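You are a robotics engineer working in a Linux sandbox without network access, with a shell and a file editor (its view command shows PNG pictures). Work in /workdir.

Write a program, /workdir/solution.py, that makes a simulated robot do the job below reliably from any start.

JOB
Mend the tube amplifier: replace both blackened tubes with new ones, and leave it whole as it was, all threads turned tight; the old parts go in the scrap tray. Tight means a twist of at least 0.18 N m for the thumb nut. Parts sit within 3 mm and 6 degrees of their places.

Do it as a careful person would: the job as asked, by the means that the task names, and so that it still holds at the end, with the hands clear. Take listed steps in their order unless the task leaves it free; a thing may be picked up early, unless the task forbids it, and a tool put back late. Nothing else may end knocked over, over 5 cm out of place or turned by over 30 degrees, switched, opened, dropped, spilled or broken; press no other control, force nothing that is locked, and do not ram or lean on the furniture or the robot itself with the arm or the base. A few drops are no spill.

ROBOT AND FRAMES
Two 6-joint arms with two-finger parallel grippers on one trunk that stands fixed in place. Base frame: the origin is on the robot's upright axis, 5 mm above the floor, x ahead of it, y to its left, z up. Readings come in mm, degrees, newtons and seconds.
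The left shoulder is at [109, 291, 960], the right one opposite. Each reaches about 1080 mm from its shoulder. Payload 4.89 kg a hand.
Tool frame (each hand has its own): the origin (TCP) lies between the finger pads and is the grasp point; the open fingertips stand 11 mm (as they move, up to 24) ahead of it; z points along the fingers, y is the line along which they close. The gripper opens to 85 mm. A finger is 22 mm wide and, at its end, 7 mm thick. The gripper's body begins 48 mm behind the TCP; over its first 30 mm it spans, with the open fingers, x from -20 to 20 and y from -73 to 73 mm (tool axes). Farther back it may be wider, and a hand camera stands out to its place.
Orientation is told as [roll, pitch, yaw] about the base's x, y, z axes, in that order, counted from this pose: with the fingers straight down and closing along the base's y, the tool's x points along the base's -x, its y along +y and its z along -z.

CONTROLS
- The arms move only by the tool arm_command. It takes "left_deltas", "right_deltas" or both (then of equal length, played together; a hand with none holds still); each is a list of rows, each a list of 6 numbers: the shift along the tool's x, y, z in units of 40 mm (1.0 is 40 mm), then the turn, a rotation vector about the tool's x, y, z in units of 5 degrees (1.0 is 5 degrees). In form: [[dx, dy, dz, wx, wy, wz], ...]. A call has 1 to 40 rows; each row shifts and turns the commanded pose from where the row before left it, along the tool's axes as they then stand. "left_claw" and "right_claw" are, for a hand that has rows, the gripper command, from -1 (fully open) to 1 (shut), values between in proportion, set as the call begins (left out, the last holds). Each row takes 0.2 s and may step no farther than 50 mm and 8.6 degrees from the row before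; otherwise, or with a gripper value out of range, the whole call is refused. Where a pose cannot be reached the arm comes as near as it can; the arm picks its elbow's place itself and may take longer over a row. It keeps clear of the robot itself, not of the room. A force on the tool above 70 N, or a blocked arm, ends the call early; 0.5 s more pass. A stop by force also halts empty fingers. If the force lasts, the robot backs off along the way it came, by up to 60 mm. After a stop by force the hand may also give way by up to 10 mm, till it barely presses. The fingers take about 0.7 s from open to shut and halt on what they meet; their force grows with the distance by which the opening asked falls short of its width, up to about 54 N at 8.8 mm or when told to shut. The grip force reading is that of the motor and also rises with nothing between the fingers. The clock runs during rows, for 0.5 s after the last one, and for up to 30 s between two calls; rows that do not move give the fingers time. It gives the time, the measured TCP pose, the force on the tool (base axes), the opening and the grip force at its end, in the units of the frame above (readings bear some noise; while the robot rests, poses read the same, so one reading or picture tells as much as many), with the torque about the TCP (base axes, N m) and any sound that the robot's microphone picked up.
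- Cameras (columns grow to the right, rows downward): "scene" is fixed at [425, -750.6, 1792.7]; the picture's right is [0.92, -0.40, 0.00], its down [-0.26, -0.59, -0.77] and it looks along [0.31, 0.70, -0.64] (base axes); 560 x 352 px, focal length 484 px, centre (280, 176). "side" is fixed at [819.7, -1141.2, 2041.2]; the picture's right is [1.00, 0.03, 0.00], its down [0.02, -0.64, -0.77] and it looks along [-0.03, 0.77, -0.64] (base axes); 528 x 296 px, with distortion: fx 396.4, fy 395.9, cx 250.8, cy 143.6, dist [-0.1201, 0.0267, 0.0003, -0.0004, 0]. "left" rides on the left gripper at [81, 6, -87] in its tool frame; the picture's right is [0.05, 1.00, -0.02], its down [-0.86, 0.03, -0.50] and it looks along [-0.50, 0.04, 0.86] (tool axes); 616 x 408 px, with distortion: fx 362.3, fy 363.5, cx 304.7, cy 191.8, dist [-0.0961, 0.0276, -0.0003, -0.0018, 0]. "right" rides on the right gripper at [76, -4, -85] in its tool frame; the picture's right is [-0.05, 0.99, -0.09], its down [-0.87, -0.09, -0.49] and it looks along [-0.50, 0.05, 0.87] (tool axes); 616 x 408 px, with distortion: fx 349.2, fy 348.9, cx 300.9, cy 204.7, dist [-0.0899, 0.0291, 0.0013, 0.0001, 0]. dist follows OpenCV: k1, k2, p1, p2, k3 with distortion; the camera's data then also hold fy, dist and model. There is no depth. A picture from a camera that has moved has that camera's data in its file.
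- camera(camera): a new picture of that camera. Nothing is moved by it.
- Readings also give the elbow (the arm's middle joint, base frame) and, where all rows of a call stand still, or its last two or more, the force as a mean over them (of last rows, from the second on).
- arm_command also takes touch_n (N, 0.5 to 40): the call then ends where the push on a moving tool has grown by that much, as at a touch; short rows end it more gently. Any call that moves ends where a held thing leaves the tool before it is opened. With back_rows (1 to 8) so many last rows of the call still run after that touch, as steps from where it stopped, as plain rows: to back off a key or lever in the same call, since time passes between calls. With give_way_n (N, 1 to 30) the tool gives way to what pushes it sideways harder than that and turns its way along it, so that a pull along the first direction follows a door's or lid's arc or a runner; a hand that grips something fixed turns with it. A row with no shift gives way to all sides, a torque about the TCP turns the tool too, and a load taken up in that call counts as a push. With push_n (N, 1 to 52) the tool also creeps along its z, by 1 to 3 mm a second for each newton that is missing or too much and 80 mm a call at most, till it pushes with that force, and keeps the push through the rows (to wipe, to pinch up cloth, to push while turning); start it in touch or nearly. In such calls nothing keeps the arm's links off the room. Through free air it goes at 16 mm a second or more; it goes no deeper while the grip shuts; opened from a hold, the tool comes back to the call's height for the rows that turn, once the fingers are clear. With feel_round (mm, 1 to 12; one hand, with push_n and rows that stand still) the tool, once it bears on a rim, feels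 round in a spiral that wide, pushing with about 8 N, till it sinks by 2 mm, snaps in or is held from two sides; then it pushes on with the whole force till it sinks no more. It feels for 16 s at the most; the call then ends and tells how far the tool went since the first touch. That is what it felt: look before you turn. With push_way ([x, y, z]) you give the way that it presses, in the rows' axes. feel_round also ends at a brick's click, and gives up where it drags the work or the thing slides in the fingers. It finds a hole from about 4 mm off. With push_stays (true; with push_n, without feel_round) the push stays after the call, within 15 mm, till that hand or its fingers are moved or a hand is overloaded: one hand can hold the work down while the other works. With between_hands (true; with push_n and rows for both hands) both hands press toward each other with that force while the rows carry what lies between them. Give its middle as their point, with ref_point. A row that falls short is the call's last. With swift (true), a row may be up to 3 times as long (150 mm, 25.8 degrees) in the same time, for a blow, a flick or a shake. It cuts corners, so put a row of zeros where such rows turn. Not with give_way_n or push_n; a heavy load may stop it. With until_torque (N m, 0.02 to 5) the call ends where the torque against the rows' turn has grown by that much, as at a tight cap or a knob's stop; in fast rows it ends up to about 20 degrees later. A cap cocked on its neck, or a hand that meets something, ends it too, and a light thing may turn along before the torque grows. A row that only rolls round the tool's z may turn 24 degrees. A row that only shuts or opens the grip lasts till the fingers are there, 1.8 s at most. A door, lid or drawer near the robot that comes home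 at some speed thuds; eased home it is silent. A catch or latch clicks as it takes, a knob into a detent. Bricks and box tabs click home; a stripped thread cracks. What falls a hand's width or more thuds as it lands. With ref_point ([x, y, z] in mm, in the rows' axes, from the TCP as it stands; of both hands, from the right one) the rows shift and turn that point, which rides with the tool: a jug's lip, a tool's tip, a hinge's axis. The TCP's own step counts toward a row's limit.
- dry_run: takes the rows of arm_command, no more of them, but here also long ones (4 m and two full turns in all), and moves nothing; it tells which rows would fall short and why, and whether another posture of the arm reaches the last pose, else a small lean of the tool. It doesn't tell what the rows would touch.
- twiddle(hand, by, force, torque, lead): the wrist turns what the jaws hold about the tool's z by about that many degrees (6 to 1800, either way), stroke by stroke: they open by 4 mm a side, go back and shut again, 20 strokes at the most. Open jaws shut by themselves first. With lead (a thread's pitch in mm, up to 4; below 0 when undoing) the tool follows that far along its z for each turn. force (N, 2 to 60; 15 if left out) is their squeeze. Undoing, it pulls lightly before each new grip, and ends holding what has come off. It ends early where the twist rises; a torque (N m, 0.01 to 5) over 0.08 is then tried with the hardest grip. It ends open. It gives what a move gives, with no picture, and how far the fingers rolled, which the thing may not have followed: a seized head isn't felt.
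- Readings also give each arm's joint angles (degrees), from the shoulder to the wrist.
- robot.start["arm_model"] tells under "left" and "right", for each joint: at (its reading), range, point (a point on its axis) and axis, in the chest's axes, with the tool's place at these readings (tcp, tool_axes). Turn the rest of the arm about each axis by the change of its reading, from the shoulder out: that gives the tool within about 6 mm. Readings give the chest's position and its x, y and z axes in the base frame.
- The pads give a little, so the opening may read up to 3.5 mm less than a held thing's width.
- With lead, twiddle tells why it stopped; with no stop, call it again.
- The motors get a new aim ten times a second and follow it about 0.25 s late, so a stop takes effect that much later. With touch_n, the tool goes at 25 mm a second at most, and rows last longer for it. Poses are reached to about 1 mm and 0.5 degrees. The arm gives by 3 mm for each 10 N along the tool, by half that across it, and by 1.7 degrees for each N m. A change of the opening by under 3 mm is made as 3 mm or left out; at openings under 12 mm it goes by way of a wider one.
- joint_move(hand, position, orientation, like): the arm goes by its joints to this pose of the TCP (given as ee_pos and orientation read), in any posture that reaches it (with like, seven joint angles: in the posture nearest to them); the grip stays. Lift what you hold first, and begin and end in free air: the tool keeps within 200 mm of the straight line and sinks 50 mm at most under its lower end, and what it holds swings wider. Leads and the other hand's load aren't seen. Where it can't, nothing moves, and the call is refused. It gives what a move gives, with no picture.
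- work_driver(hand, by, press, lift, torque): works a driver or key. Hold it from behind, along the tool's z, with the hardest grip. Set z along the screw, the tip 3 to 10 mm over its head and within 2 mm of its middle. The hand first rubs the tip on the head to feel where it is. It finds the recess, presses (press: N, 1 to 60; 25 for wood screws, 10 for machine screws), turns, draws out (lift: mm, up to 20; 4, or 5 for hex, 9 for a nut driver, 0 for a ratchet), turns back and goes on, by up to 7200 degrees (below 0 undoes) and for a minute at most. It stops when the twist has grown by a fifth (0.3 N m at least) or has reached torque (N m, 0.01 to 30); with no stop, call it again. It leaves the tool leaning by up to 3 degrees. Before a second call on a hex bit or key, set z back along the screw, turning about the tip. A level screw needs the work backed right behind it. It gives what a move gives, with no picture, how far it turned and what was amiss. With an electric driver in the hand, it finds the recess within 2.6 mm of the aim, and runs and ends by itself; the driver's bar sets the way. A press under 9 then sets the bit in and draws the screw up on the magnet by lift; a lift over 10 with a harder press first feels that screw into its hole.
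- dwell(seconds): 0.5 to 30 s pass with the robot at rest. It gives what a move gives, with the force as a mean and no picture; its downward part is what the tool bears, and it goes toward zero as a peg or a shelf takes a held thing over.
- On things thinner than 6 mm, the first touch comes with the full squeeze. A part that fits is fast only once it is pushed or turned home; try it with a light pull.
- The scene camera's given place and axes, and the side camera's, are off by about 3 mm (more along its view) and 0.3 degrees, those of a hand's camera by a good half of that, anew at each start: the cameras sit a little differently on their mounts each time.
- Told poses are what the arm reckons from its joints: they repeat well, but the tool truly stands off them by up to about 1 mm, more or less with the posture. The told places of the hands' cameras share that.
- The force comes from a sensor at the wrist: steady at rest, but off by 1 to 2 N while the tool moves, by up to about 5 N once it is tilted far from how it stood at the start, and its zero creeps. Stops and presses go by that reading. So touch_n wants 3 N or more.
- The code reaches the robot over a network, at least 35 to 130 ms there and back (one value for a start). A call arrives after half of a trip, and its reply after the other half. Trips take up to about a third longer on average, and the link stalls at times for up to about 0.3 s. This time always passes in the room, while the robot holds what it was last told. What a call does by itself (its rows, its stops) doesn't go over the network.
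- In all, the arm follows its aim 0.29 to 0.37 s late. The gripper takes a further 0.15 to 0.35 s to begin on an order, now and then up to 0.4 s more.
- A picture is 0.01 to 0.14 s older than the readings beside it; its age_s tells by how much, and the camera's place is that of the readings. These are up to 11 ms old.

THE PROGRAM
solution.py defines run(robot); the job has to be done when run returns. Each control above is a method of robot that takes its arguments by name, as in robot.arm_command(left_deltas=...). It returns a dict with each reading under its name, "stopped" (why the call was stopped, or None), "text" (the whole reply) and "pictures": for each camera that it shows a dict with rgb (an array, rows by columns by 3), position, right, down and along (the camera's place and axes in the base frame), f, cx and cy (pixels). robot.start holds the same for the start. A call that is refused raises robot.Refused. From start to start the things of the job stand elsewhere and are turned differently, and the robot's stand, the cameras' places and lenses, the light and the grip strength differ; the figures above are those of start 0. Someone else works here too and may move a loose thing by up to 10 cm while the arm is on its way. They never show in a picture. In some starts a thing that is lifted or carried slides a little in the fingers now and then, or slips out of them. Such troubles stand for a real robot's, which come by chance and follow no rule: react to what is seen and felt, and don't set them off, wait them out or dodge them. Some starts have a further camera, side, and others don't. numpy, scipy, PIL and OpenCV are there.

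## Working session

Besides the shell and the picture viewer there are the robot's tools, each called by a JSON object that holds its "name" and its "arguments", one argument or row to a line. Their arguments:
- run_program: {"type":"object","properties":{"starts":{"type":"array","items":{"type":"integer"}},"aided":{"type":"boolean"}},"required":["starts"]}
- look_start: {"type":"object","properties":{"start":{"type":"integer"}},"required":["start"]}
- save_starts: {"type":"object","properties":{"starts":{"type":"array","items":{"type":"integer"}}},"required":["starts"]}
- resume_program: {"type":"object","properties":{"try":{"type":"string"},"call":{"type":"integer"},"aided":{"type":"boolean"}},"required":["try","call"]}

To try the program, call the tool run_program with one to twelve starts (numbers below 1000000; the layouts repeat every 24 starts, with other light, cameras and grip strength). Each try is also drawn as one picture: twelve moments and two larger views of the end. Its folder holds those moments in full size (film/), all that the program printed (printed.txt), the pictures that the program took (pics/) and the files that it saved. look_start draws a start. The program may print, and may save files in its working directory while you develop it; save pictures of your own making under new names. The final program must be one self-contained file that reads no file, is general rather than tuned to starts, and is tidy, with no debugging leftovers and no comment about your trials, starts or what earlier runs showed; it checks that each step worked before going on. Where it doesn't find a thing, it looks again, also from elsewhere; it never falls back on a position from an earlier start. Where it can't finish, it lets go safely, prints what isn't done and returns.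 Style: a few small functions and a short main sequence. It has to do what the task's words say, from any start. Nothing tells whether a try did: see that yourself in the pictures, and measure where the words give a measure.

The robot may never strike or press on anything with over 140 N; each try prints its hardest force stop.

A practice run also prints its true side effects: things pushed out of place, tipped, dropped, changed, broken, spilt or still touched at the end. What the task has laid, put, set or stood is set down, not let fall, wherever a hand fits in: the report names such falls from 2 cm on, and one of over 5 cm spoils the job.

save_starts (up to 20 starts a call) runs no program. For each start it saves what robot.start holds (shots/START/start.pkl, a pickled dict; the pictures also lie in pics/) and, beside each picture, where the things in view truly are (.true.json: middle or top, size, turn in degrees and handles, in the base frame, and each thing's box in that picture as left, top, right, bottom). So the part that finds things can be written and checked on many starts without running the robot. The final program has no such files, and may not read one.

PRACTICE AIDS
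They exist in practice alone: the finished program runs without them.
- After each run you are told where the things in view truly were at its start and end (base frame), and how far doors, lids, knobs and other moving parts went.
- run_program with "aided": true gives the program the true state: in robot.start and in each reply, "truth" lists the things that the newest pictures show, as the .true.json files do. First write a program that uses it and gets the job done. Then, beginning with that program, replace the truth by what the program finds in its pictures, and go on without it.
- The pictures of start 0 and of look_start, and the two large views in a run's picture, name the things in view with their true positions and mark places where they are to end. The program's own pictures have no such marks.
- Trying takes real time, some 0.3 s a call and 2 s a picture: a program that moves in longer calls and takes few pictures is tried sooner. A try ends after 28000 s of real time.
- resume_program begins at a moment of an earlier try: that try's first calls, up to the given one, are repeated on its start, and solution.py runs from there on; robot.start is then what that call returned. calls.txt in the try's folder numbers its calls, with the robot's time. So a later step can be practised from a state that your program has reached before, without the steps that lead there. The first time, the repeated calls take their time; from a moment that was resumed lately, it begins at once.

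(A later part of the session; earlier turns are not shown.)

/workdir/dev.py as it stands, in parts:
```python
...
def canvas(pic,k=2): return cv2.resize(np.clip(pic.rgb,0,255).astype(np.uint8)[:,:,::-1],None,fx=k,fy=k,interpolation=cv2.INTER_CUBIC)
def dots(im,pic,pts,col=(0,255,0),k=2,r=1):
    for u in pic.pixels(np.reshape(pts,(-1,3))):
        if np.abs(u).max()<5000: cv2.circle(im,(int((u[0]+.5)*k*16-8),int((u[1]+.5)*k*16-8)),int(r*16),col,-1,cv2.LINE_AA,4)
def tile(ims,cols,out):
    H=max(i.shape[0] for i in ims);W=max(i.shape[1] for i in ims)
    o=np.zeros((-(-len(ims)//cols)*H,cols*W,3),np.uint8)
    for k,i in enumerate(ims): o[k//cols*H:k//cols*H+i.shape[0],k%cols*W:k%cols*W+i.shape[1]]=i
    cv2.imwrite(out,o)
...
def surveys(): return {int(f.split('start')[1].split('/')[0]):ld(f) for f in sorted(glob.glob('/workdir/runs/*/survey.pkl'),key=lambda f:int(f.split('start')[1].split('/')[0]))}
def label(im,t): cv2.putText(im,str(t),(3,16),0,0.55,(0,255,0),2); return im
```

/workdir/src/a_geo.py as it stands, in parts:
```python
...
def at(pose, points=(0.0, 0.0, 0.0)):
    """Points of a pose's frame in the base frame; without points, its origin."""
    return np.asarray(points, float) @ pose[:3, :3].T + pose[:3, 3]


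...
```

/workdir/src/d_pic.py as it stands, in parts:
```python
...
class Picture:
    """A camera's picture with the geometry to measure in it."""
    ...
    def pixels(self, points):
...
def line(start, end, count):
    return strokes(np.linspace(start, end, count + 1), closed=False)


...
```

```bash
cd /workdir && cat src/a_geo.py src/b_arm.py src/c_hand.py
```

```text
"""Mend the tube amplifier: open it, swap both blackened tubes and close it again.

Lengths are in mm and angles in degrees.  A pose is a 4 x 4 matrix in the base frame.
"""
from itertools import combinations, product

import cv2
import numpy as np
from scipy import ndimage
from scipy.optimize import least_squares
from scipy.spatial.transform import Rotation

X, Y, Z = np.eye(3)


class Trouble(Exception):
    """A step did not work out."""


# ---------------------------------------------------------------- geometry

def unit(v):
    return v / np.linalg.norm(v, axis=-1, keepdims=True)


def shift(x=0.0, y=0.0, z=0.0):
    pose = np.eye(4)
    pose[:3, 3] = x, y, z
    return pose


def turn(axis, angle):
    pose = np.eye(4)
    pose[:3, :3] = cv2.Rodrigues(np.radians(angle) * np.asarray(axis, float))[0]
    return pose


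def frame(origin, y, z):
    """The pose at origin with this z axis, and its y axis as near to y as can be."""
    z = unit(z)
    x = unit(np.cross(y, z))
    pose = shift(*origin)
    pose[:3, :3] = np.column_stack([x, np.cross(z, x), z])
    return pose


def level(x, y, z, yaw=0.0):
    return shift(x, y, z) @ turn(Z, yaw)


def inv(pose):
    return np.linalg.inv(pose)


def at(pose, points=(0.0, 0.0, 0.0)):
    """Points of a pose's frame in the base frame; without points, its origin."""
    return np.asarray(points, float) @ pose[:3, :3].T + pose[:3, 3]


def bearing(v):
    return np.degrees(np.arctan2(v[1], v[0]))


def apart(a, b):
    return np.linalg.norm(at(a) - at(b))


def nudged(pose, step):
    """The pose after a shift (step[:3]) and a turn (step[3:6]) along its own axes."""
    return pose @ shift(*step[:3]) @ turn(step[3:6], 1.0)


def step_between(a, b):
    change = inv(a) @ b
    return np.r_[at(change), Rotation.from_matrix(change[:3, :3]).as_rotvec(degrees=True)]


FINGERS_DOWN = turn(Y, 180)


# ---------------------------------------------------------------- arm model

ARM_BASE = np.array([60.0, 420.0, 960.0])     # of the left arm; the right one mirrors it
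ARM_LENGTH, WRIST_ASIDE, WRIST_LINK, HAND_LENGTH = 815.0, 134.0, 100.0, 242.2
ROLL_LIMIT = 171.0
MIRROR = {"left": np.eye(4), "right": np.diag([1.0, -1.0, 1.0, 1.0])}


def posture_of(side, pose):
    """A tool pose as (swing of the arm, wrist's reach, wrist's height, pitch, side lean, roll)."""
    pose = MIRROR[side] @ pose @ MIRROR[side]
    wrist = at(pose, [0, 0, -HAND_LENGTH]) - ARM_BASE
    swing = bearing(wrist) + np.degrees(np.arcsin(min(1.0, WRIST_ASIDE / np.hypot(*wrist[:2]))))
    back = turn(Z, -swing)
    local, wrist = back @ pose, at(back, wrist)
    pitch, lean = np.arctan2(local[0, 2], -local[2, 2]), np.arcsin(np.clip(local[1, 2], -1, 1))
    roll = np.arctan2(-local[1, 0], local[1, 1])
    return np.array([swing, wrist[0] - WRIST_LINK * np.cos(pitch), wrist[2] - WRIST_LINK * np.sin(pitch),
                     *np.degrees([pitch, lean, roll])])


def wrist_of(posture):
    swing, reach, height, pitch = posture[:4]
    return level(*ARM_BASE, swing) @ shift(reach, -WRIST_ASIDE, height) @ turn(Y, -pitch)


def pose_of(side, posture):
    hand = wrist_of(posture) @ shift(WRIST_LINK) @ turn(X, posture[4]) @ turn(Z, posture[5])
    return MIRROR[side] @ hand @ FINGERS_DOWN @ shift(z=HAND_LENGTH) @ MIRROR[side]


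def reaches(side, pose):
    swing, reach, height, pitch, lean, roll = posture_of(side, pose)
    return (250 < np.hypot(reach, height) < ARM_LENGTH and -50 < pitch < 85 and abs(lean) < 62
            and abs(roll) < ROLL_LIMIT)


def fingertip(width):
    """How far the fingertips stand ahead of the TCP at this opening."""
    return np.sqrt(57.5 ** 2 - (width / 2 - 5.5) ** 2) - 33.2


def beads(start, end, radius, count):
    """A row of balls (x, y, z, radius)."""
    return np.linspace([*start, radius], [*end, radius], count)


def placed(pose, balls):
    return np.column_stack([at(pose, balls[:, :3]), balls[:, 3]])


def hand_balls(width):
    """Balls that fill the gripper and its camera, in the tool frame."""
    tip, pad = fingertip(width), width / 2
    rows = [beads((0, 0, -105), (0, 0, -262), 43, 7), beads((50, 0, -120), (88, 0, -104), 25, 3),
            beads((0, -45, -75), (0, 45, -75), 21, 6)]
    for x, y in product((-1, 0, 1), (-1, 1)):
        rows += [beads((8 * x, y * (pad + 3.7), tip - 3), (8 * x, y * (pad + 3.7), tip - 35), 3.7, 7),
                 beads((5 * x, y * (pad + 5), tip - 16), (7 * x, y * (pad + 10), tip - 38), 4, 4),
                 beads((12 * x, y * (pad + 8), tip - 45), (12 * x, y * 14, -75), 7.5, 3),
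                 beads((6 * x, y * (pad + 25), tip - 51), (3 * x, y * 62, -76), 8, 4)]
    return np.vstack(rows)


def arm_balls(side, posture):
    """Balls that fill the wrist and the end of the forearm, in the base frame."""
    wrist = wrist_of(posture)
    links = np.vstack([beads((-20, 0, 0), (100, 0, 0), 42, 5), beads((0, 0, 0), (0, 145, 0), 42, 6)])
    slope = np.degrees(np.arctan2(posture[2], posture[1])
                       - np.arccos(min(1.0, np.hypot(*posture[1:3]) / ARM_LENGTH)))
    forearm = wrist @ turn(Y, posture[3] - slope)
    return placed(MIRROR[side], np.vstack([placed(wrist, links),
                                           placed(forearm, beads((0, 127, 0), (-240, 127, 0), 42, 8))]))


def block(pose, low, high, radius=0.0):
    """A solid: the box between two corners in a pose's frame, grown by a radius."""
    low, high = np.array(low, float), np.array(high, float)
    return inv(pose @ shift(*(low + high) / 2)), (high - low) / 2, radius


def clearance(balls, solids):
    """The least gap between the balls and the solids."""
    least = np.inf
    for into, half, radius in solids:
        beyond = np.abs(at(into, balls[:, :3])) - half
        gaps = np.linalg.norm(np.maximum(beyond, 0), axis=1) + np.minimum(beyond.max(axis=1), 0)
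        least = min(least, (gaps - balls[:, 3]).min() - radius)
    return least


# ---------------------------------------------------------------- moving a hand

STILL = np.zeros(6)
CAMERA, SIGHT = np.array([78.0, 0.0, -86.0]), np.array([-0.37, 0.0, 0.93])    # the line of sight past the fingers


class Hand:
    """One arm with its gripper and camera, and its latest readings."""

    def __init__(self, robot, side):
        self.robot, self.side = robot, side
        self.lens_error = np.zeros(6)
        self.load = np.empty((0, 4))
        self.read(robot.start)

    def read(self, reply):
        side = self.side
        self.pose = shift(*reply[side + "_ee_pos"])
        self.pose[:3, :3] = Rotation.from_euler("xyz", reply[side + "_orientation"], degrees=True).as_matrix()
        self.pose = self.pose @ FINGERS_DOWN
        self.force, self.torque = np.array(reply[side + "_wrist_force"]), np.array(reply[side + "_wrist_torque"])
        self.width, self.squeeze = reply[side + "_width"], reply[side + "_grip_force"]
        self.stopped, self.heard = reply["stopped"] or "", str(reply.get("heard", ""))

    def play(self, steps, width=None, **options):
        """Run steps (mm and degrees along the tool's axes) till they end or are stopped."""
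        rows = (np.reshape(steps, (-1, 6)) / [40, 40, 40, 5, 5, 5]).tolist()
        if width is not None:
            options[self.side + "_claw"] = float(np.clip(1 - width / 42.5, -1, 1))
        for first in range(0, len(rows), 40):
            self.read(self.robot.arm_command(**{self.side + "_deltas": rows[first:first + 40]}, **options))
            if self.stopped:
                break

    def follow(self, poses, **options):
        self.play([step_between(a, b) for a, b in zip([self.pose, *poses], poses)], **options)

    def move(self, goal, stride=30.0, **options):
        """Go straight to a pose, by at most stride a row."""
        step = step_between(self.pose, goal)
        count = int(max(np.linalg.norm(step[:3]) / stride, np.linalg.norm(step[3:]) / 7)) + 1
        self.follow([nudged(self.pose, step * (i + 1) / count) for i in range(count)], **options)

    def settle(self, goal, within=0.3):
        """Take out what is left between the tool and a pose."""
        for _ in range(4):
            step = step_between(self.pose, goal)
            if np.linalg.norm(step[:3]) < within and np.linalg.norm(step[3:]) < within:
                break
            self.move(goal, 10)

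    def rise(self, height, stride=20.0, **options):
        self.move(shift(z=height) @ self.pose, stride, **options)

    def grip(self, width):
        self.play([STILL], width)

    def look(self):
        return Picture(self.robot.camera(camera=self.side)["pictures"][self.side], self.lens_error)

    def balls(self, pose, width):
        tool = placed(pose, np.vstack([hand_balls(width), self.load]))
        return np.vstack([tool, arm_balls(self.side, posture_of(self.side, pose))])

    def route(self, goal, lifts):
        """Poses that lead to the goal, with the wrist raised by lifts after the start and before the end."""
        start, end = posture_of(self.side, self.pose), posture_of(self.side, goal)
        stops = [start, start.copy(), end.copy(), end]
        for stop, lift in zip(stops[1:3], lifts):
            stop[2] += lift
            stop[1] = min(stop[1], np.sqrt(ARM_LENGTH ** 2 - stop[2] ** 2))
        poses = []
        for a, b in zip(stops, stops[1:]):
            probes = [pose_of(self.side, posture) for posture in np.linspace(a, b, 6)]
            steps = 5 * np.array([step_between(p, q) for p, q in zip(probes, probes[1:])])
            count = max(np.linalg.norm(steps[:, :3], axis=1).max() / 36, np.linalg.norm(steps[:, 3:], axis=1).max() / 8)
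            poses += [pose_of(self.side, posture) for posture in np.linspace(a, b, int(count + 0.999) + 1)[1:]]
        return poses or [goal]

    def travel(self, goal, solids, width=None):
        """Go to a pose by the lowest route that keeps clear of the solids."""
        span = max(self.width, width or 0)
        room = [clearance(self.balls(pose, span), solids) - 2 for pose in (self.pose, goal)]
        for lifts in sorted(product((0, 30, 70, 120, 180, 260), repeat=2), key=sum):
            poses = self.route(goal, lifts)
            halves = [nudged(a, step_between(a, b) / 2) for a, b in zip([self.pose, *poses], poses)]
            if all(clearance(self.balls(pose, span), solids)
                   > min(18, room[0] + apart(pose, self.pose) / 20, room[1] + apart(pose, goal) / 20)
                   for pose in halves + poses):
                self.follow(poses, width=width)
                if self.stopped:
                    raise Trouble(self.stopped)
                return
        raise Trouble("there is no clear way for the %s hand" % self.side)

    def view(self, target, distance, yaw, solids):
        """A picture of a point from about this far off, with the hand leaning no more than its reach needs."""
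        across = unit(np.cross(target - at(MIRROR[self.side], ARM_BASE), Z))
        for farther, lean, swerve in product((0, 40, 90, 160), (0, 5, 10, 20, 30, 40), (0, -20, 20)):
            pose = (shift(*target) @ turn(across, lean) @ turn(Z, yaw + swerve) @ FINGERS_DOWN
                    @ shift(*-(CAMERA + (distance + farther) * SIGHT)))
            if reaches(self.side, pose) and clearance(self.balls(pose, 85), solids) > 20:
                self.travel(pose, solids, None if len(self.load) else 85)
                return self.look()
        raise Trouble("the %s camera cannot be brought to %s" % (self.side, np.round(target)))
```

```bash
cd /workdir && cat src/d_pic.py src/e_find.py dev.py
```

```text
# ---------------------------------------------------------------- pictures

class Picture:
    """A camera's picture with the geometry to measure in it."""

    def __init__(self, shot, lens_error=STILL):
        self.rgb = cv2.GaussianBlur(np.asarray(shot["rgb"], np.float32), (0, 0), 0.7)
        self.told = frame(shot["position"], np.array(shot["down"]), np.array(shot["along"]))
        self.pose = nudged(self.told, lens_error)
        self.matrix = np.array([[shot["f"], 0, shot["cx"]], [0, shot.get("fy", shot["f"]), shot["cy"]], [0, 0, 1]])
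        self.dist = np.array(shot.get("dist", np.zeros(5)), float)
        self.layers = {}

    def layer(self, feature):
        if feature not in self.layers:
            self.layers[feature] = feature(self.rgb)
        return self.layers[feature]

    def pixels(self, points):
        local = at(inv(self.pose), points)
        depth = np.maximum(local[..., 2], 1.0)
        x, y = local[..., 0] / depth, local[..., 1] / depth
        k1, k2, p1, p2, k3 = self.dist
        r2 = np.minimum(x * x + y * y, 2.0)
        radial = 1 + r2 * (k1 + r2 * (k2 + r2 * k3)) + np.clip(2 * (p1 * y + p2 * x), -0.1, 0.1)
        bent = np.stack([x * radial + p2 * r2, y * radial + p1 * r2], axis=-1)
        return bent * self.matrix.diagonal()[:2] + self.matrix[:2, 2]

    def sample(self, pixels):
        """The colours at these pixels; NaN outside the picture."""
        places = [pixels[..., 1], pixels[..., 0]]
        return np.stack([ndimage.map_coordinates(self.rgb[..., c], places, order=1, cval=np.nan)
                         for c in range(3)], axis=-1)

    def colours(self, points):
        return self.sample(self.pixels(points))

    def plan(self, centre, span, cell):
        """The points of a level square grid round centre, and the colours seen at them."""
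        ticks = np.arange(-span, span + cell / 2, cell)
        grid = np.stack(np.meshgrid(ticks, ticks, [0.0], indexing="ij"), axis=-1)[:, :, 0] + centre
        return grid, self.colours(grid)


def darkness(rgb):
    return -np.log(np.clip(rgb.mean(axis=-1), 60, 170))


def dimness(rgb):
    return -np.log(rgb[..., 1] + 15)


def blueness(rgb):
    return np.log((rgb[..., 2] + 15) / (rgb[..., :2].mean(axis=-1) + 15))


def warmth(rgb):
    return np.log((rgb[..., 0] + 25) / (rgb[..., 2] + 25))


def redness(rgb):
    return np.log((rgb[..., 0] + 20) / (rgb[..., 1] + 20))


def blur(values, sigma):
    """A Gaussian mean that leaves out NaN."""
    known = np.isfinite(values)
    total, weight = (cv2.GaussianBlur(a.astype(np.float32), (0, 0), sigma) for a in (np.where(known, values, 0), known))
    return np.where(known, total / np.maximum(weight, 1e-6), np.nan)


def spots(picture, centre, span, radius, feature, count):
    """The places at centre's height where a patch of this radius stands out most by a feature."""
    cell = radius / 6
    grid, rgb = picture.plan(centre, span, cell)
    values = feature(rgb)
    excess = np.nan_to_num(blur(values, 3.2) - blur(values, 7.0))
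    peaks = (excess == ndimage.maximum_filter(excess, 11)) & (excess > 0.03)
    return grid[peaks][np.argsort(-excess[peaks])[:count]]


def lattice(xs, ys, zs):
    return np.array(list(product(xs, ys, zs)), float)


def box(width, length, low, high, x=0.0, y=0.0):
    """The corners of a box."""
    return lattice([x - width / 2, x + width / 2], [y - length / 2, y + length / 2], [low, high])


def ring(radius, z=0.0, count=24):
    angles = np.linspace(0, 2 * np.pi, count, endpoint=False)
    return np.column_stack([radius * np.cos(angles), radius * np.sin(angles), np.full(count, z)])


def contrast(picture, feature, parts, margin):
    """How clearly the silhouette of some convex parts stands out, by a feature, from a margin round it."""
    outlines = [picture.pixels(part) for part in parts]
    rim = int(margin * picture.matrix[0, 0] / np.linalg.norm(parts[0][0] - at(picture.pose))) + 2
    corners = np.vstack(outlines)
    low = np.clip(corners.min(axis=0) - rim - 1, 0, picture.rgb.shape[1::-1]).astype(int)
    high = np.clip(corners.max(axis=0) + rim + 2, 0, picture.rgb.shape[1::-1]).astype(int)
    share = min(1.0, np.prod(high - low) / np.prod(np.ptp(corners, axis=0) + 2 * rim))
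    if share < 0.3:
        return 0.0
    values = picture.layer(feature)[low[1]:high[1], low[0]:high[0]]
    inside = np.zeros(values.shape, np.uint8)
    for outline in outlines:
        cv2.fillConvexPoly(inside, cv2.convexHull(((outline - low) * 16).astype(np.int32)), 1, shift=4)
    around = cv2.dilate(inside, np.ones((2 * rim + 1,) * 2, np.uint8)) - inside
    (mean, spread), (mean_around, spread_around) = (np.ravel(cv2.meanStdDev(values, mask=m)) for m in (inside, around))
    if not (inside.any() and around.any()):
        return 0.0
    return share * (mean - mean_around) / np.sqrt(spread ** 2 + spread_around ** 2 + 0.02)


def climb(merit, pose, stride, angle, axes=(0, 1, 5)):
    """Improve a pose by ever smaller shifts and turns: (merit, pose)."""
    best = merit(pose)
    steps = np.diag([stride] * 3 + [angle] * 3)[list(axes)]
    for size in (1, 0.5, 0.25, 0.12):
        for _ in range(8):
            before = best
            for step in np.vstack([steps, -steps]) * size:
                value = merit(nudged(pose, step))
                if value > best:
                    best, pose = value, nudged(pose, step)
            if best == before:
                break
    return best, pose


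def search(merit, places, stride, yaws):
    """The best level pose near each place, as (merit, pose), best first."""
    found = []
    for place in places:
        starts = sorted((level(*place, yaw) for yaw in yaws), key=merit)[-3:]
        found.append(max((climb(merit, start, stride, 10) for start in starts), key=lambda f: f[0]))
    return sorted(found, key=lambda f: -f[0])


# An outline is an array of short strokes (n x 2 points) that lie along a thing's edges.

def strokes(points, closed=True):
    pairs = np.stack([points, np.roll(points, -1, axis=0)], axis=1)
    return pairs if closed else pairs[:-1]


def circle(radius, z=0.0, y=0.0, count=36):
    return strokes(ring(radius / np.cos(np.pi / count), z, count) + y * Y)


def line(start, end, count):
    return strokes(np.linspace(start, end, count + 1), closed=False)


def rectangle(width, length, z=0.0, corner=5.0):
    x, y = width / 2, length / 2
    return np.vstack([side for k in (-1, 1) for side in (
        line((k * x, corner - y, z), (k * x, y - corner, z), int(length / 4)),
        line((corner - x, k * y, z), (x - corner, k * y, z), int(width / 3)))])


def across(picture, outline):
    """The pixels at the middles of the strokes, and the directions square to them."""
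    ends = picture.pixels(outline)
    return ends.mean(axis=-2), unit((ends[..., 1, :] - ends[..., 0, :])[..., ::-1] * [1, -1] + 1e-9)


def edge_strength(picture, pixels, normals):
    sides = [np.sqrt(picture.sample(pixels + k * normals)) for k in (-1, 1)]
    return np.nan_to_num(np.linalg.norm(sides[1] - sides[0], axis=-1))


def nearest_edges(picture, outline, reach):
    """For each stroke the best edge within reach (mm): its pixel, the normal and a weight."""
    middles, normals = across(picture, outline)
    span = max(2.5, reach * picture.matrix[0, 0] / np.linalg.norm(outline.mean(axis=(0, 1)) - at(picture.pose)))
    offsets = np.linspace(-span, span, 2 * int(4 * span) + 1)
    strength = edge_strength(picture, middles[:, None] + offsets[:, None] * normals[:, None], normals[:, None])
    strength = ndimage.gaussian_filter1d(strength, 1.5, axis=1)
    peaks = np.pad((strength[:, 1:-1] > strength[:, :-2]) & (strength[:, 1:-1] >= strength[:, 2:]), ((0, 0), (1, 1)))
    merit = peaks * np.sqrt(strength) * np.exp(-0.7 * (offsets / span) ** 2)
    inside = np.all((middles > span + 2) & (middles < np.array(picture.rgb.shape[1::-1]) - span - 3), axis=1)
    weights = inside * np.clip((merit.max(axis=1) - 0.5) / 0.7, 0, 1)
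    return middles + offsets[merit.argmax(axis=1), None] * normals, normals, weights


def fit(pictures, outline_from, pose, give, reaches=(4.0, 2.5, 1.5, 0.8)):
    """Fit a pose to the edges in the pictures: (share of the outline that lies on edges, pose).

    outline_from(eye) gives the outline seen from a point; give tells how far each axis may be off.
    """
    start, give = pose, np.array(give, float)
    free, step = give > 0, np.zeros(6)
    for reach in reaches:
        outlines = [outline_from(at(inv(pose), at(picture.pose))) for picture in pictures]
        edges = [nearest_edges(p, at(pose, outline), reach) for p, outline in zip(pictures, outlines)]
        weights = np.concatenate([edge[2] for edge in edges])

        def misses(values):
            step[free] = values * give[free]
            return np.concatenate([((p.pixels(at(nudged(start, step), outline.mean(axis=1))) - edge[0]) * edge[1]).sum(1)
                                   for p, outline, edge in zip(pictures, outlines, edges)])

        values = least_squares(lambda v: np.r_[misses(v) * weights, np.tile(v, 9) / 3], step[free] / give[free],
                               loss="cauchy", f_scale=max(0.7, reach * 0.7)).x
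        share = np.mean((np.abs(misses(values)) < 1.3) & (weights > 0.2))
        pose = nudged(start, step)
    return share, pose


def sweep(picture, outline, pose, span):
    """The pose, shifted along its x and y by up to span, at which the outline lies best on edges."""
    ticks = np.arange(-span, span + 0.4, 0.8)
    shifts = lattice(ticks, ticks, [0])
    strength = edge_strength(picture, *across(picture, at(pose, outline + shifts[:, None, None])))
    return pose @ shift(*shifts[np.sqrt(np.minimum(strength, 3)).mean(axis=1).argmax()])


# ---------------------------------------------------------------- the amplifier

# The amplifier's frame has its origin in the middle of the cage's top and y toward the transformers.
# Its measures are nominal: all of them are multiplied by the scale that is measured between the nuts.
STUD_Y, SOCKET_Y = 60.5, 26.0
NUT_RADIUS, NUT_HEIGHT = 13.0, 12.6
CAGE_WIDTH, CAGE_LENGTH, CAGE_HEIGHT = 54.4, 157.0, 104.7
MAT_DEPTH = 155.0
BENCH = np.array([750.0, 100.0, 750.0])      # the middle of the region that is searched, at a table's height


def spot_amplifier(pictures):
    """Rough poses of what looks like the dark cage with its transformers, as (merit, pose)."""
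    parts = [box(CAGE_WIDTH, CAGE_LENGTH, -CAGE_HEIGHT, 0), box(46, 56, -105, -54, -30, 124),
             box(46, 56, -105, -54, 30, 124)]

    def merit(pose):
        return sum(max(0, contrast(p, darkness, [at(pose, part) for part in parts], 15)) for p in pictures)

    middle = BENCH + (MAT_DEPTH - CAGE_HEIGHT / 2) * Z
    places = np.vstack([spots(p, middle, 750, 80, darkness, 5) for p in pictures]) + CAGE_HEIGHT / 2 * Z
    return search(merit, places, 16, range(0, 360, 20))


def nut_outline(scale):
    return np.vstack([circle(0.975 * NUT_RADIUS * scale), circle(3.1, count=12)])


def nut_in(picture, near, scale, span):
    """The top of the nut that is seen within span of a point, at that height: (share, pose)."""
    outline = nut_outline(scale)
    pose = sweep(picture, outline, level(*near), span)
    return fit([picture], lambda eye: outline, pose, [3, 3, 0, 0, 0, 0], (2.0, 1.5))


def triangulate(pictures, sightings, points):
    """Points that were sighted in every picture, together with the camera's error on its mount."""
    count, usual = np.size(points), np.array([1.2, 1.2, 2.0, 0.15, 0.15, 0.15])

    def misses(values):
        for picture in pictures:
            picture.pose = nudged(picture.told, values[count:] * usual)
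        pixels = [picture.pixels(values[:count].reshape(-1, 3)) for picture in pictures]
        return np.r_[np.ravel(np.subtract(pixels, sightings)) / 0.3, values[count:]]

    values = least_squares(misses, np.r_[np.ravel(points), STILL]).x
    return values[:count].reshape(-1, 3), values[count:] * usual, np.abs(misses(values)).max()


# ---------------------------------------------------------------- tubes

# A tube's frame has its origin in the underside of the red base and z toward the glass top.
BASE_RADIUS, BASE_HEIGHT, GLASS_RADIUS, TUBE_HEIGHT, SPIGOT = 15.6, 19.0, 14.4, 75.0, 12.0


def tube_outline(scale):
    def seen_from(eye):
        eye = eye / scale
        distance, parts = max(np.hypot(*eye[:2]), BASE_RADIUS + 1), []
        for radius, low, high, count in ((BASE_RADIUS, 1.5, BASE_HEIGHT - 1, 12),
                                         (GLASS_RADIUS, BASE_HEIGHT + 3, TUBE_HEIGHT - GLASS_RADIUS, 16)):
            x = radius ** 2 / distance
            y = np.sqrt(radius ** 2 - x ** 2)
            parts += [line((x, k * y, low), (x, k * y, high), count) for k in (-1, 1)]
        for rim in (circle(BASE_RADIUS - 0.3), circle(BASE_RADIUS - 0.3, BASE_HEIGHT)):
            parts.append(rim[rim[:, :, 0].min(axis=1) > 2])
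        centre = (TUBE_HEIGHT - GLASS_RADIUS) * Z
        dome = at(frame(centre, Y, [distance, 0, eye[2]] - centre), circle(GLASS_RADIUS))
        parts.append(dome[dome[:, :, 2].min(axis=1) > centre[2]])
        return at(turn(Z, bearing(eye)), np.vstack(parts)) * scale
    return seen_from


def tube_merit(pictures, scale):
    """How much a pose looks like a red base with a dim glass bulb on it."""
    base = np.vstack([ring(BASE_RADIUS, z, 12) for z in (0, BASE_HEIGHT)]) * scale
    glass = np.vstack([ring(r, z, 12) for r, z in ((13, BASE_HEIGHT), (13, TUBE_HEIGHT - 10), (6, TUBE_HEIGHT - 1))]) * scale

    def merit(pose):
        return np.mean([np.sqrt(max(0.01, contrast(p, redness, [at(pose, base)], 5))
                                * max(0.01, contrast(p, dimness, [at(pose, base), at(pose, glass)], 6))) for p in pictures])
    return merit


def spot_tubes(pictures, near, span, scale):
    """Rough poses of lying or standing new tubes round a point on the bench, as (merit, pose)."""
    merit, found = tube_merit(pictures, scale), []
    places = np.vstack([spots(p, near + 13 * Z, span, 17, redness, 3 + span // 60) for p in pictures])
    middle = shift(z=-BASE_HEIGHT * scale / 2)
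    for stance, yaws in ((turn(Y, 90) @ middle, range(0, 360, 20)), (shift(z=10) @ middle, [0])):
        found += [(value, pose @ stance) for value, pose in search(lambda p: merit(p @ stance), places, 4, yaws)]
    found.sort(key=lambda f: -f[0])
    return [f for i, f in enumerate(found) if all(apart(f[1], better[1]) > 25 for better in found[:i])]


def fit_tube(pictures, pose, scale):
    pose = climb(tube_merit(pictures, scale), pose, 3, 6, (0, 1, 2, 3, 4))[1]
    return fit(pictures, tube_outline(scale), pose, [4, 4, 4, 8, 8, 0], (3.0, 2.0, 1.2, 0.8))

import glob,pickle,json,os,sys
for f in sorted(glob.glob('/workdir/src/[a-y]_*.py')): exec(compile(open(f).read(),f,'exec'))
np.set_printoptions(precision=2,suppress=True,linewidth=170)
def ld(f): return pickle.load(open(f,'rb'))
def shots(): return sorted(map(int,os.listdir('/workdir/shots')))
def canvas(pic,k=2): return cv2.resize(np.clip(pic.rgb,0,255).astype(np.uint8)[:,:,::-1],None,fx=k,fy=k,interpolation=cv2.INTER_CUBIC)
def dots(im,pic,pts,col=(0,255,0),k=2,r=1):
    for u in pic.pixels(np.reshape(pts,(-1,3))):
        if np.abs(u).max()<5000: cv2.circle(im,(int((u[0]+.5)*k*16-8),int((u[1]+.5)*k*16-8)),int(r*16),col,-1,cv2.LINE_AA,4)
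def tile(ims,cols,out):
    H=max(i.shape[0] for i in ims);W=max(i.shape[1] for i in ims)
    o=np.zeros((-(-len(ims)//cols)*H,cols*W,3),np.uint8)
    for k,i in enumerate(ims): o[k//cols*H:k//cols*H+i.shape[0],k%cols*W:k%cols*W+i.shape[1]]=i
    cv2.imwrite(out,o)
def tri(obs):
    r=least_squares(lambda p:np.concatenate([pic.pixels(p)-u for pic,u in obs]),[850,250,830.]); return r.x,np.abs(r.fun).max()
def surveys(): return {int(f.split('start')[1].split('/')[0]):ld(f) for f in sorted(glob.glob('/workdir/runs/*/survey.pkl'),key=lambda f:int(f.split('start')[1].split('/')[0]))}
def label(im,t): cv2.putText(im,str(t),(3,16),0,0.55,(0,255,0),2); return im
```

```bash
cd /workdir && cat survey_exp.py t4.py t2.py mont.py lib.py strip.py e1.py; nproc; free -g
```

```text
import pickle
def run(robot):
    L, R = Hand(robot, 'left'), Hand(robot, 'right')
    amp = spot_amplifier([Picture(p) for p in robot.start['pictures'].values()])[0][1]
    solids = [block(amp, (-2000,-2000,-400), (2000,2000,-75)), block(amp, (-90,-110,-160), (90,180,25))]
    out = {}
    cam = robot.camera
    last = {}
    def camera(camera):
        last['r'] = cam(camera=camera); return last['r']
    class Rb:
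        start = robot.start; arm_command = staticmethod(robot.arm_command)
    Rb.camera = staticmethod(camera)
    L.robot = R.robot = Rb
    def shot(tag, h, target, d, yaw):
        try:
            h.view(np.array(target, float), d, yaw, solids)
        except Trouble as e:
            print(tag, e); return
        out[tag] = dict(last['r']['pictures'][h.side], truth=last['r']['truth'], tool=h.pose, side=h.side)
    rest = level(470, 400, 1150) @ FINGERS_DOWN
    R.travel(MIRROR['right'] @ rest @ MIRROR['right'], solids)
    yaw = bearing(amp[:, 0])
    shot('amp', L, at(amp, [0,30,-60]), 340, yaw)
    for k, a in enumerate((0, 90, -90)):
        shot(f'nut{k}', L, at(amp, [0,0,10]), 190, yaw + a)
    shot('park', L, at(amp, [0,280,-155]), 400, yaw)
    shot('wide0', L, at(amp, [20,-220,-155]), 400, yaw)
    shot('wide1', L, at(amp, [20,-220,-155]), 400, yaw - 80)
    truth = robot.camera(camera='scene')['truth']
    out['truth0'], out['truth1'] = robot.start['truth'], truth
    tubes = [t for t in truth if t['name'] == 'red-based tube']
    if len(tubes) < 2: tubes = [t for t in robot.start['truth'] if t['name'] == 'red-based tube']
    cur = L
    for k, t in enumerate(sorted(tubes, key=lambda t: -t['centre'][1])):
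        h = L if t['centre'][1] > 0 else R
        if h is not cur: cur.travel(MIRROR[cur.side] @ rest @ MIRROR[cur.side], solids); cur = h
        b = bearing(np.array(t['centre']) - at(MIRROR[h.side], ARM_BASE))
        shot(f'tube{k}a', h, t['centre'], 230, b - 70)
        shot(f'tube{k}b', h, t['centre'], 230, b + 70)
    pickle.dump(out, open('survey.pkl', 'wb'))
from dev import *
import time
cal={}
for s,d in surveys().items():
    T=d['truth0'][0]; N=np.array([t['centre'][:2]+[t['foot_top_z'][1]] for t in d['truth0'] if t['name']=='thumb nut'])
    m,amp=spot_amplifier([Picture(d['amp'])])[0]
    P=[Picture(d[f'nut{k}']) for k in range(3)]
    pts=at(amp,[[0,STUD_Y,13],[0,-STUD_Y,13]])
    F=[[nut_in(p,q,1.0,22) for q in pts] for p in P]
    x,le,e=triangulate(P,[[p.pixels(at(f[1])) for f in ff] for p,ff in zip(P,F)],pts)
    sc=np.linalg.norm(x[0]-x[1])/121
    A=frame(x.mean(0)-13.5*Z,x[0]-x[1],Z)
    sh,C=fit(P,lambda e:rectangle(CAGE_WIDTH*sc,CAGE_LENGTH*sc),A,[.5,.5,2,0,0,.5],(2,1))
    cal[s]=(le,sc,C)
    print(s,f'{m:.1f} {min(f[0] for ff in F for f in ff):.2f} {e:.1f}',(x-N).round(1).ravel(),le,f"{sc:.3f} {T['size'][0]/157:.3f} {sh:.2f}",(at(C)-[*at(A)[:2],T['foot_top_z'][1]]).round(1))
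pickle.dump(cal,open('cal.pkl','wb'))
import dev
from dev import *
import time
for name,fn in (('a',darkness),):
  dev.darkness=fn
  o=''
  for s in shots():
    d=ld(f'shots/{s}/start.pkl'); T=json.load(open(f'shots/{s}/pics/000_scene.true.json'))['things'][0]
    o+=f'{s:3d}'
    for cs in (('scene','left','right'),):
        t=time.time(); f=spot_amplifier([Picture(d['pictures'][c]) for c in cs]); m,p=f[0]
        m2=[x[0] for x in f if apart(x[1],p)>100][0]
        o+=f" {m:.2f} {m2:.2f} {np.linalg.norm((at(p)-T['centre'])[:2]):4.0f} {(bearing(p[:,0])-T['yaw']+90)%360-180:4.0f} |"
  print(name,o, round(time.time()-t,1))
import sys,cv2,numpy as np
# mont.py out cols scale files...
out,cols,sc=sys.argv[1],int(sys.argv[2]),float(sys.argv[3])
ims=[]
for f in sys.argv[4:]:
    crop=None
    if ':' in f: f,crop=f.split(':'); crop=list(map(int,crop.split(',')))
    i=cv2.imread(f)
    if crop: i=i[crop[1]:crop[3],crop[0]:crop[2]]
    i=cv2.resize(i,None,fx=sc,fy=sc,interpolation=cv2.INTER_CUBIC if sc>1 else cv2.INTER_AREA)
    cv2.putText(i,f.replace('runs/','')[-34:],(3,12),0,0.4,(0,255,0),1)
    ims.append(i)
H=max(i.shape[0] for i in ims);W=max(i.shape[1] for i in ims)
rows=-(-len(ims)//cols)
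o=np.zeros((rows*H,cols*W,3),np.uint8)
for k,i in enumerate(ims): o[k//cols*H:k//cols*H+i.shape[0],k%cols*W:k%cols*W+i.shape[1]]=i
cv2.imwrite(out,o)
import numpy as np, cv2, pickle
from scipy.spatial.transform import Rotation as Rot
DOWN = np.diag([-1.0, 1.0, -1.0])
UP = np.array([0, 0, 1.0])
def unit(v):
    v = np.asarray(v, float); return v / np.linalg.norm(v)
def rot(axis, deg):
    return Rot.from_rotvec(unit(axis) * np.radians(deg)).as_matrix()
def down(yaw):
    return rot(UP, yaw) @ DOWN
def rpy(R):
    return Rot.from_matrix(R @ DOWN).as_euler('xyz', degrees=True).tolist()
class Hand:
    def __init__(s, robot, name):
        s.robot, s.name = robot, name
        s.take(robot.start)
    def take(s, r):
        n = s.name
        s.r = r
        s.p = np.array(r[n + '_ee_pos'], float)
        s.R = Rot.from_euler('xyz', r[n + '_orientation'], degrees=True).as_matrix() @ DOWN
        s.F = np.array(r[n + '_wrist_force']); s.T = np.array(r[n + '_wrist_torque'])
        s.w = r[n + '_width']; s.q = r[n + '_joint angles']; s.g = r[n + '_grip_force']
        return r
    def say(s, tag=''):
        print(tag, 't', s.r['time_s'], s.name, 'p', s.p, 'o', s.r[s.name + '_orientation'], 'F', s.F, 'T', s.T, 'w', s.w, 'g', s.g, 'stop', s.r['stopped'])
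    def extra(s):
        print('   ', [l for l in s.r['text'].split('\n') if not l.startswith(('left_', 'right_', 'chest', 'time_s'))])
    def rows(s, p, R, step=40, turn=7):
        rv = Rot.from_matrix(s.R.T @ R).as_rotvec()
        d = np.asarray(p) - s.p
        n = int(max(1, np.ceil(np.linalg.norm(d) / step), np.ceil(np.degrees(np.linalg.norm(rv)) / turn)))
        return [[*((s.R @ Rot.from_rotvec(rv * i / n).as_matrix()).T @ d / n / 40), *(np.degrees(rv) / n / 5)] for i in range(n)]
    def send(s, rows, width=None, **kw):
        for i in range(0, len(rows), 40):
            a = {s.name + '_deltas': [[float(x) for x in r] for r in rows[i:i + 40]], **kw}
            if width is not None: a[s.name + '_claw'] = float(np.clip(1 - 2 * width / 85, -1, 1))
            r = s.take(s.robot.arm_command(**a))
            if r['stopped']: break
        return r
    def go(s, p, R=None, step=40, turn=7, **kw):
        return s.send(s.rows(p, s.R if R is None else R, step, turn), **kw)
    def grip(s, w):
        return s.send([[0] * 6] * 1, width=w)
    def jm(s, p, R, **kw):
        return s.take(s.robot.joint_move(hand=s.name, position=[float(x) for x in p], orientation=rpy(R), **kw))
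    def pic(s, tag=None):
        r = s.robot.camera(camera=s.name)
        c = r['pictures'][s.name]
        if tag:
            cv2.imwrite(tag + '.png', c['rgb'][:, :, ::-1])
            pickle.dump(dict(c, truth=r.get('truth'), p=s.p, R=s.R), open(tag + '.pkl', 'wb'))
        return c
    def mount(s, c):
        s.cp = s.R.T @ (c['position'] - s.p); s.ca = s.R.T @ c['along']
    def view(s, target, dist, R):
        return np.asarray(target) - R @ (s.cp + s.ca * dist)
def things(r, name):
    out = []
    t = r['truth']
    return [x for x in t if x['name'] == name]
def strip(robot, L):
    R = down(17-90)
    c = np.array([843,258,899-5.])
    L.go(c + [0, 0, 60], R, width=75)
    L.go(c, R, step=25)
    L.grip(48)
    L.go(L.p + [0,0,130], step=20)
    R2 = down(0)
    L.go([800,550,1025], R2)
    L.go([800,550,850], R2)
    L.go([800,550,835], R2, step=2, touch_n=4)
    L.grip(85)
    L.go(L.p+[0,0,150])
    c = np.array([843,258,884+22.])
    L.go(c + [0, 0, 60], R, width=40); L.pic('r0')
    L.go(c, R, step=20); L.grip(15); L.say('ret'); L.pic('r1')
    L.go(L.p + [0,0,50], step=10); L.say(); L.pic('r2')
    L.go([800,640,960], R2); L.go([800,640,775], R2); L.go([800,640,750], R2, step=2, touch_n=4); L.say()
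    L.grip(35); L.go([800,640,960], R2)
import pickle
def run(robot):
    L, R = Hand(robot, 'left'), Hand(robot, 'right')
    amp = spot_amplifier([Picture(p) for p in robot.start['pictures'].values()])[0][1]
    solids = [block(amp, (-2000,-2000,-400), (2000,2000,-75)), block(amp, (-90,-110,-160), (90,180,25))]
    out = {}
    cam = robot.camera
    last = {}
    def camera(camera):
        last['r'] = cam(camera=camera); return last['r']
    class Rb:
        start = robot.start; arm_command = staticmethod(robot.arm_command)
    Rb.camera = staticmethod(camera)
    L.robot = R.robot = Rb
    def shot(tag, h, target, d, yaw):
        try:
            h.view(np.array(target, float), d, yaw, solids)
        except Trouble as e:
            print(tag, e); return
        out[tag] = dict(last['r']['pictures'][h.side], truth=last['r']['truth'], tool=h.pose, side=h.side, t=last['r']['time_s'])
    rest = level(470, 400, 1150) @ FINGERS_DOWN
    R.travel(MIRROR['right'] @ rest @ MIRROR['right'], solids)
    yaw = bearing(amp[:, 0])
    shot('amp', L, at(amp, [0,30,-60]), 340, yaw)
    for k, a in enumerate((0, 90, -90)):
        shot(f'nut{k}', L, at(amp, [0,0,10]), 190, yaw + a)
    shot('park', L, at(amp, [0,280,-155]), 400, yaw)
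    shot('wide0', L, at(amp, [20,-220,-155]), 400, yaw)
    shot('wide1', L, at(amp, [20,-220,-155]), 400, yaw - 80)
    truth = robot.camera(camera='scene')['truth']
    out['truth0'], out['truth1'] = robot.start['truth'], truth
    tubes = [t for t in truth if t['name'] == 'red-based tube']
    if len(tubes) < 2: tubes = [t for t in robot.start['truth'] if t['name'] == 'red-based tube']
    cur = L
    for k, t in enumerate(sorted(tubes, key=lambda t: -t['centre'][1])):
        h = L if t['centre'][1] > 0 else R
        if h is not cur: cur.travel(MIRROR[cur.side] @ rest @ MIRROR[cur.side], solids); cur = h
        b = bearing(np.array(t['centre']) - at(MIRROR[h.side], ARM_BASE))
        shot(f'tube{k}a', h, t['centre'], 230, b - 70)
        shot(f'tube{k}b', h, t['centre'], 230, b + 70)
    pickle.dump(out, open('survey.pkl', 'wb'))
2
               total        used        free      shared  buff/cache   available
Mem:               3           0           3           0           0           3
Swap:              0           0           0
```

View /workdir/start0/pics/000_scene.png

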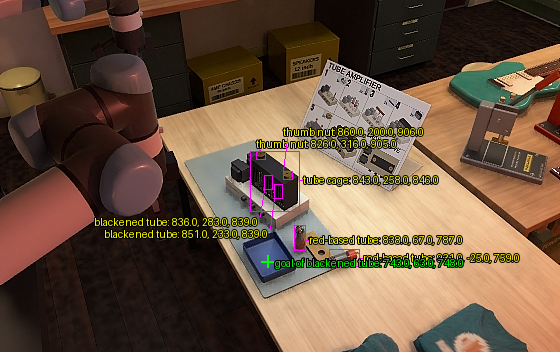

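```bash
cd /workdir && cat > t5.py <<'EOF'
from dev import *
S=surveys()
ims=[]
for s in (1,13,14):
    d=S[s]
    for t in ('amp','nut0','nut1','wide0'):
        ims.append(label(canvas(Picture(d[t]),0.7),f'{s} {t}'))
tile(ims,4,'v/a.png')
print(S[1]['truth0'])
EOF
python t5.py
```

```text
[{'name': 'tube cage', 'centre': [771.0, 392.0, 846.0], 'size': [153.0, 53.0, 102.0], 'yaw': -102.0, 'tilt': 0, 'foot_top_z': [795.0, 897.0]}, {'name': 'red-based tube', 'centre': [891.0, 345.0, 761.0], 'size': [30.0, 30.0, 85.0], 'yaw': -103.0, 'tilt': 91, 'foot_top_z': [745.0, 777.0]}, {'name': 'red-based tube', 'centre': [884.0, 3.0, 753.0], 'size': [30.0, 30.0, 85.0], 'yaw': -75.0, 'tilt': 91, 'foot_top_z': [731.0, 774.0]}, {'name': 'thumb nut', 'centre': [784.0, 449.0, 905.0], 'size': [25.0, 25.0, 12.0], 'yaw': -57.0, 'tilt': 0, 'foot_top_z': [899.0, 911.0]}, {'name': 'thumb nut', 'centre': [758.0, 335.0, 905.0], 'size': [25.0, 25.0, 12.0], 'yaw': -27.0, 'tilt': 0, 'foot_top_z': [899.0, 911.0]}, {'name': 'blackened tube', 'centre': [776.0, 417.0, 839.0], 'size': [30.0, 30.0, 85.0], 'yaw': -102.0, 'tilt': 0, 'foot_top_z': [796.0, 881.0]}, {'name': 'blackened tube', 'centre': [765.0, 367.0, 839.0], 'size': [30.0, 30.0, 85.0], 'yaw': -102.0, 'tilt': 0, 'foot_top_z': [796.0, 881.0]}, {'name': 'scrap tray', 'top': [713.0, 212.0, 750.0], 'size': [125.0, 98.0], 'yaw': -103.0}, {'name': 'amplifier chassis', 'centre': [774.0, 430.0, 827.0], 'size': [245.0, 143.0, 161.0], 'yaw': -102.0, 'tilt': 0, 'foot_top_z': [746.0, 907.0]}]
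```

View /workdir/v/a.png

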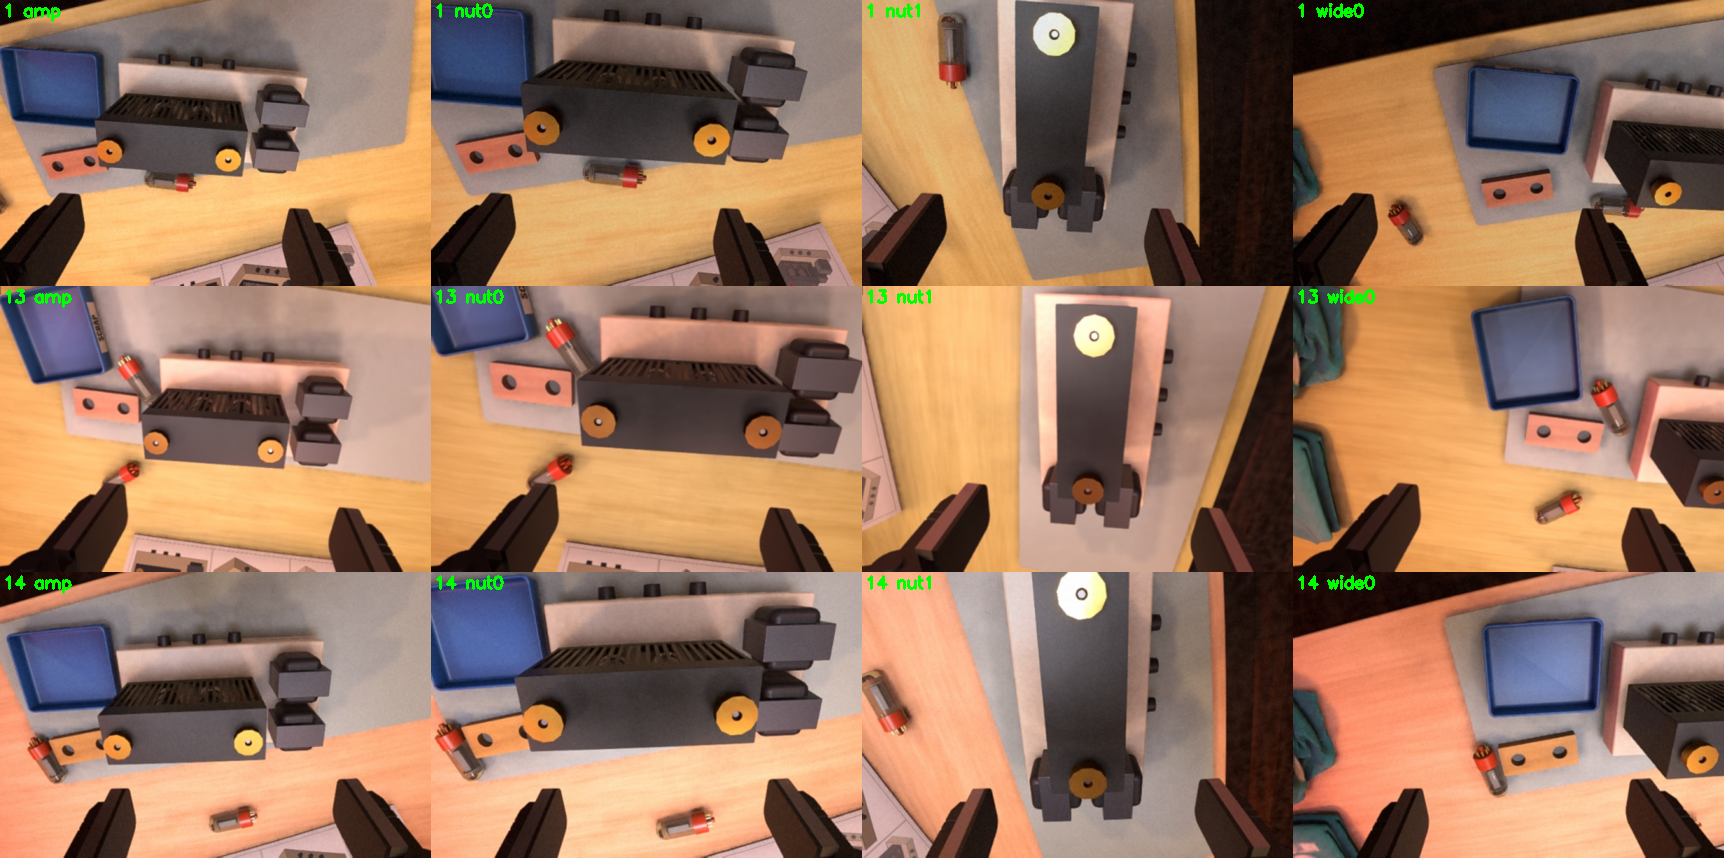

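```bash
cd /workdir && cat > t5.py <<'EOF'
from dev import *
S=surveys()
ims=[]
def pads(w=85.3,tip=11):
    o=[]
    for k in (-1,1):
        y=k*w/2
        o+=[line((-11,y,tip-30),(-11,y,tip),10),line((-11,y,tip),(11,y,tip),8),line((11,y,tip),(11,y+7*k,tip),3),line((11,y+7*k,tip),(11,y+7*k,tip-20),8),line((11,y,tip-30),(11,y,tip),10)]
    return np.vstack(o)
for s,t in ((13,'amp'),(14,'tube0a')):
    d=S[s]; p=Picture(d[t]); k=4
    p.rgb=np.asarray(d[t]['rgb'],np.float32)**0.7*5.2
    im=canvas(p,k)
    dots(im,p,at(d[t]['tool'],pads()),k=k,r=1.5)
    for sg in (-1,1):
        u=p.pixels(at(d[t]['tool'],[0,sg*48,-3]))*k
        x,y=max(0,int(u[0])-230),int(u[1])-220
        ims.append(im[y:y+440,x:x+460])
tile(ims,4,'v/a.png')
EOF
python t5.py
```

```text
(no output)
```

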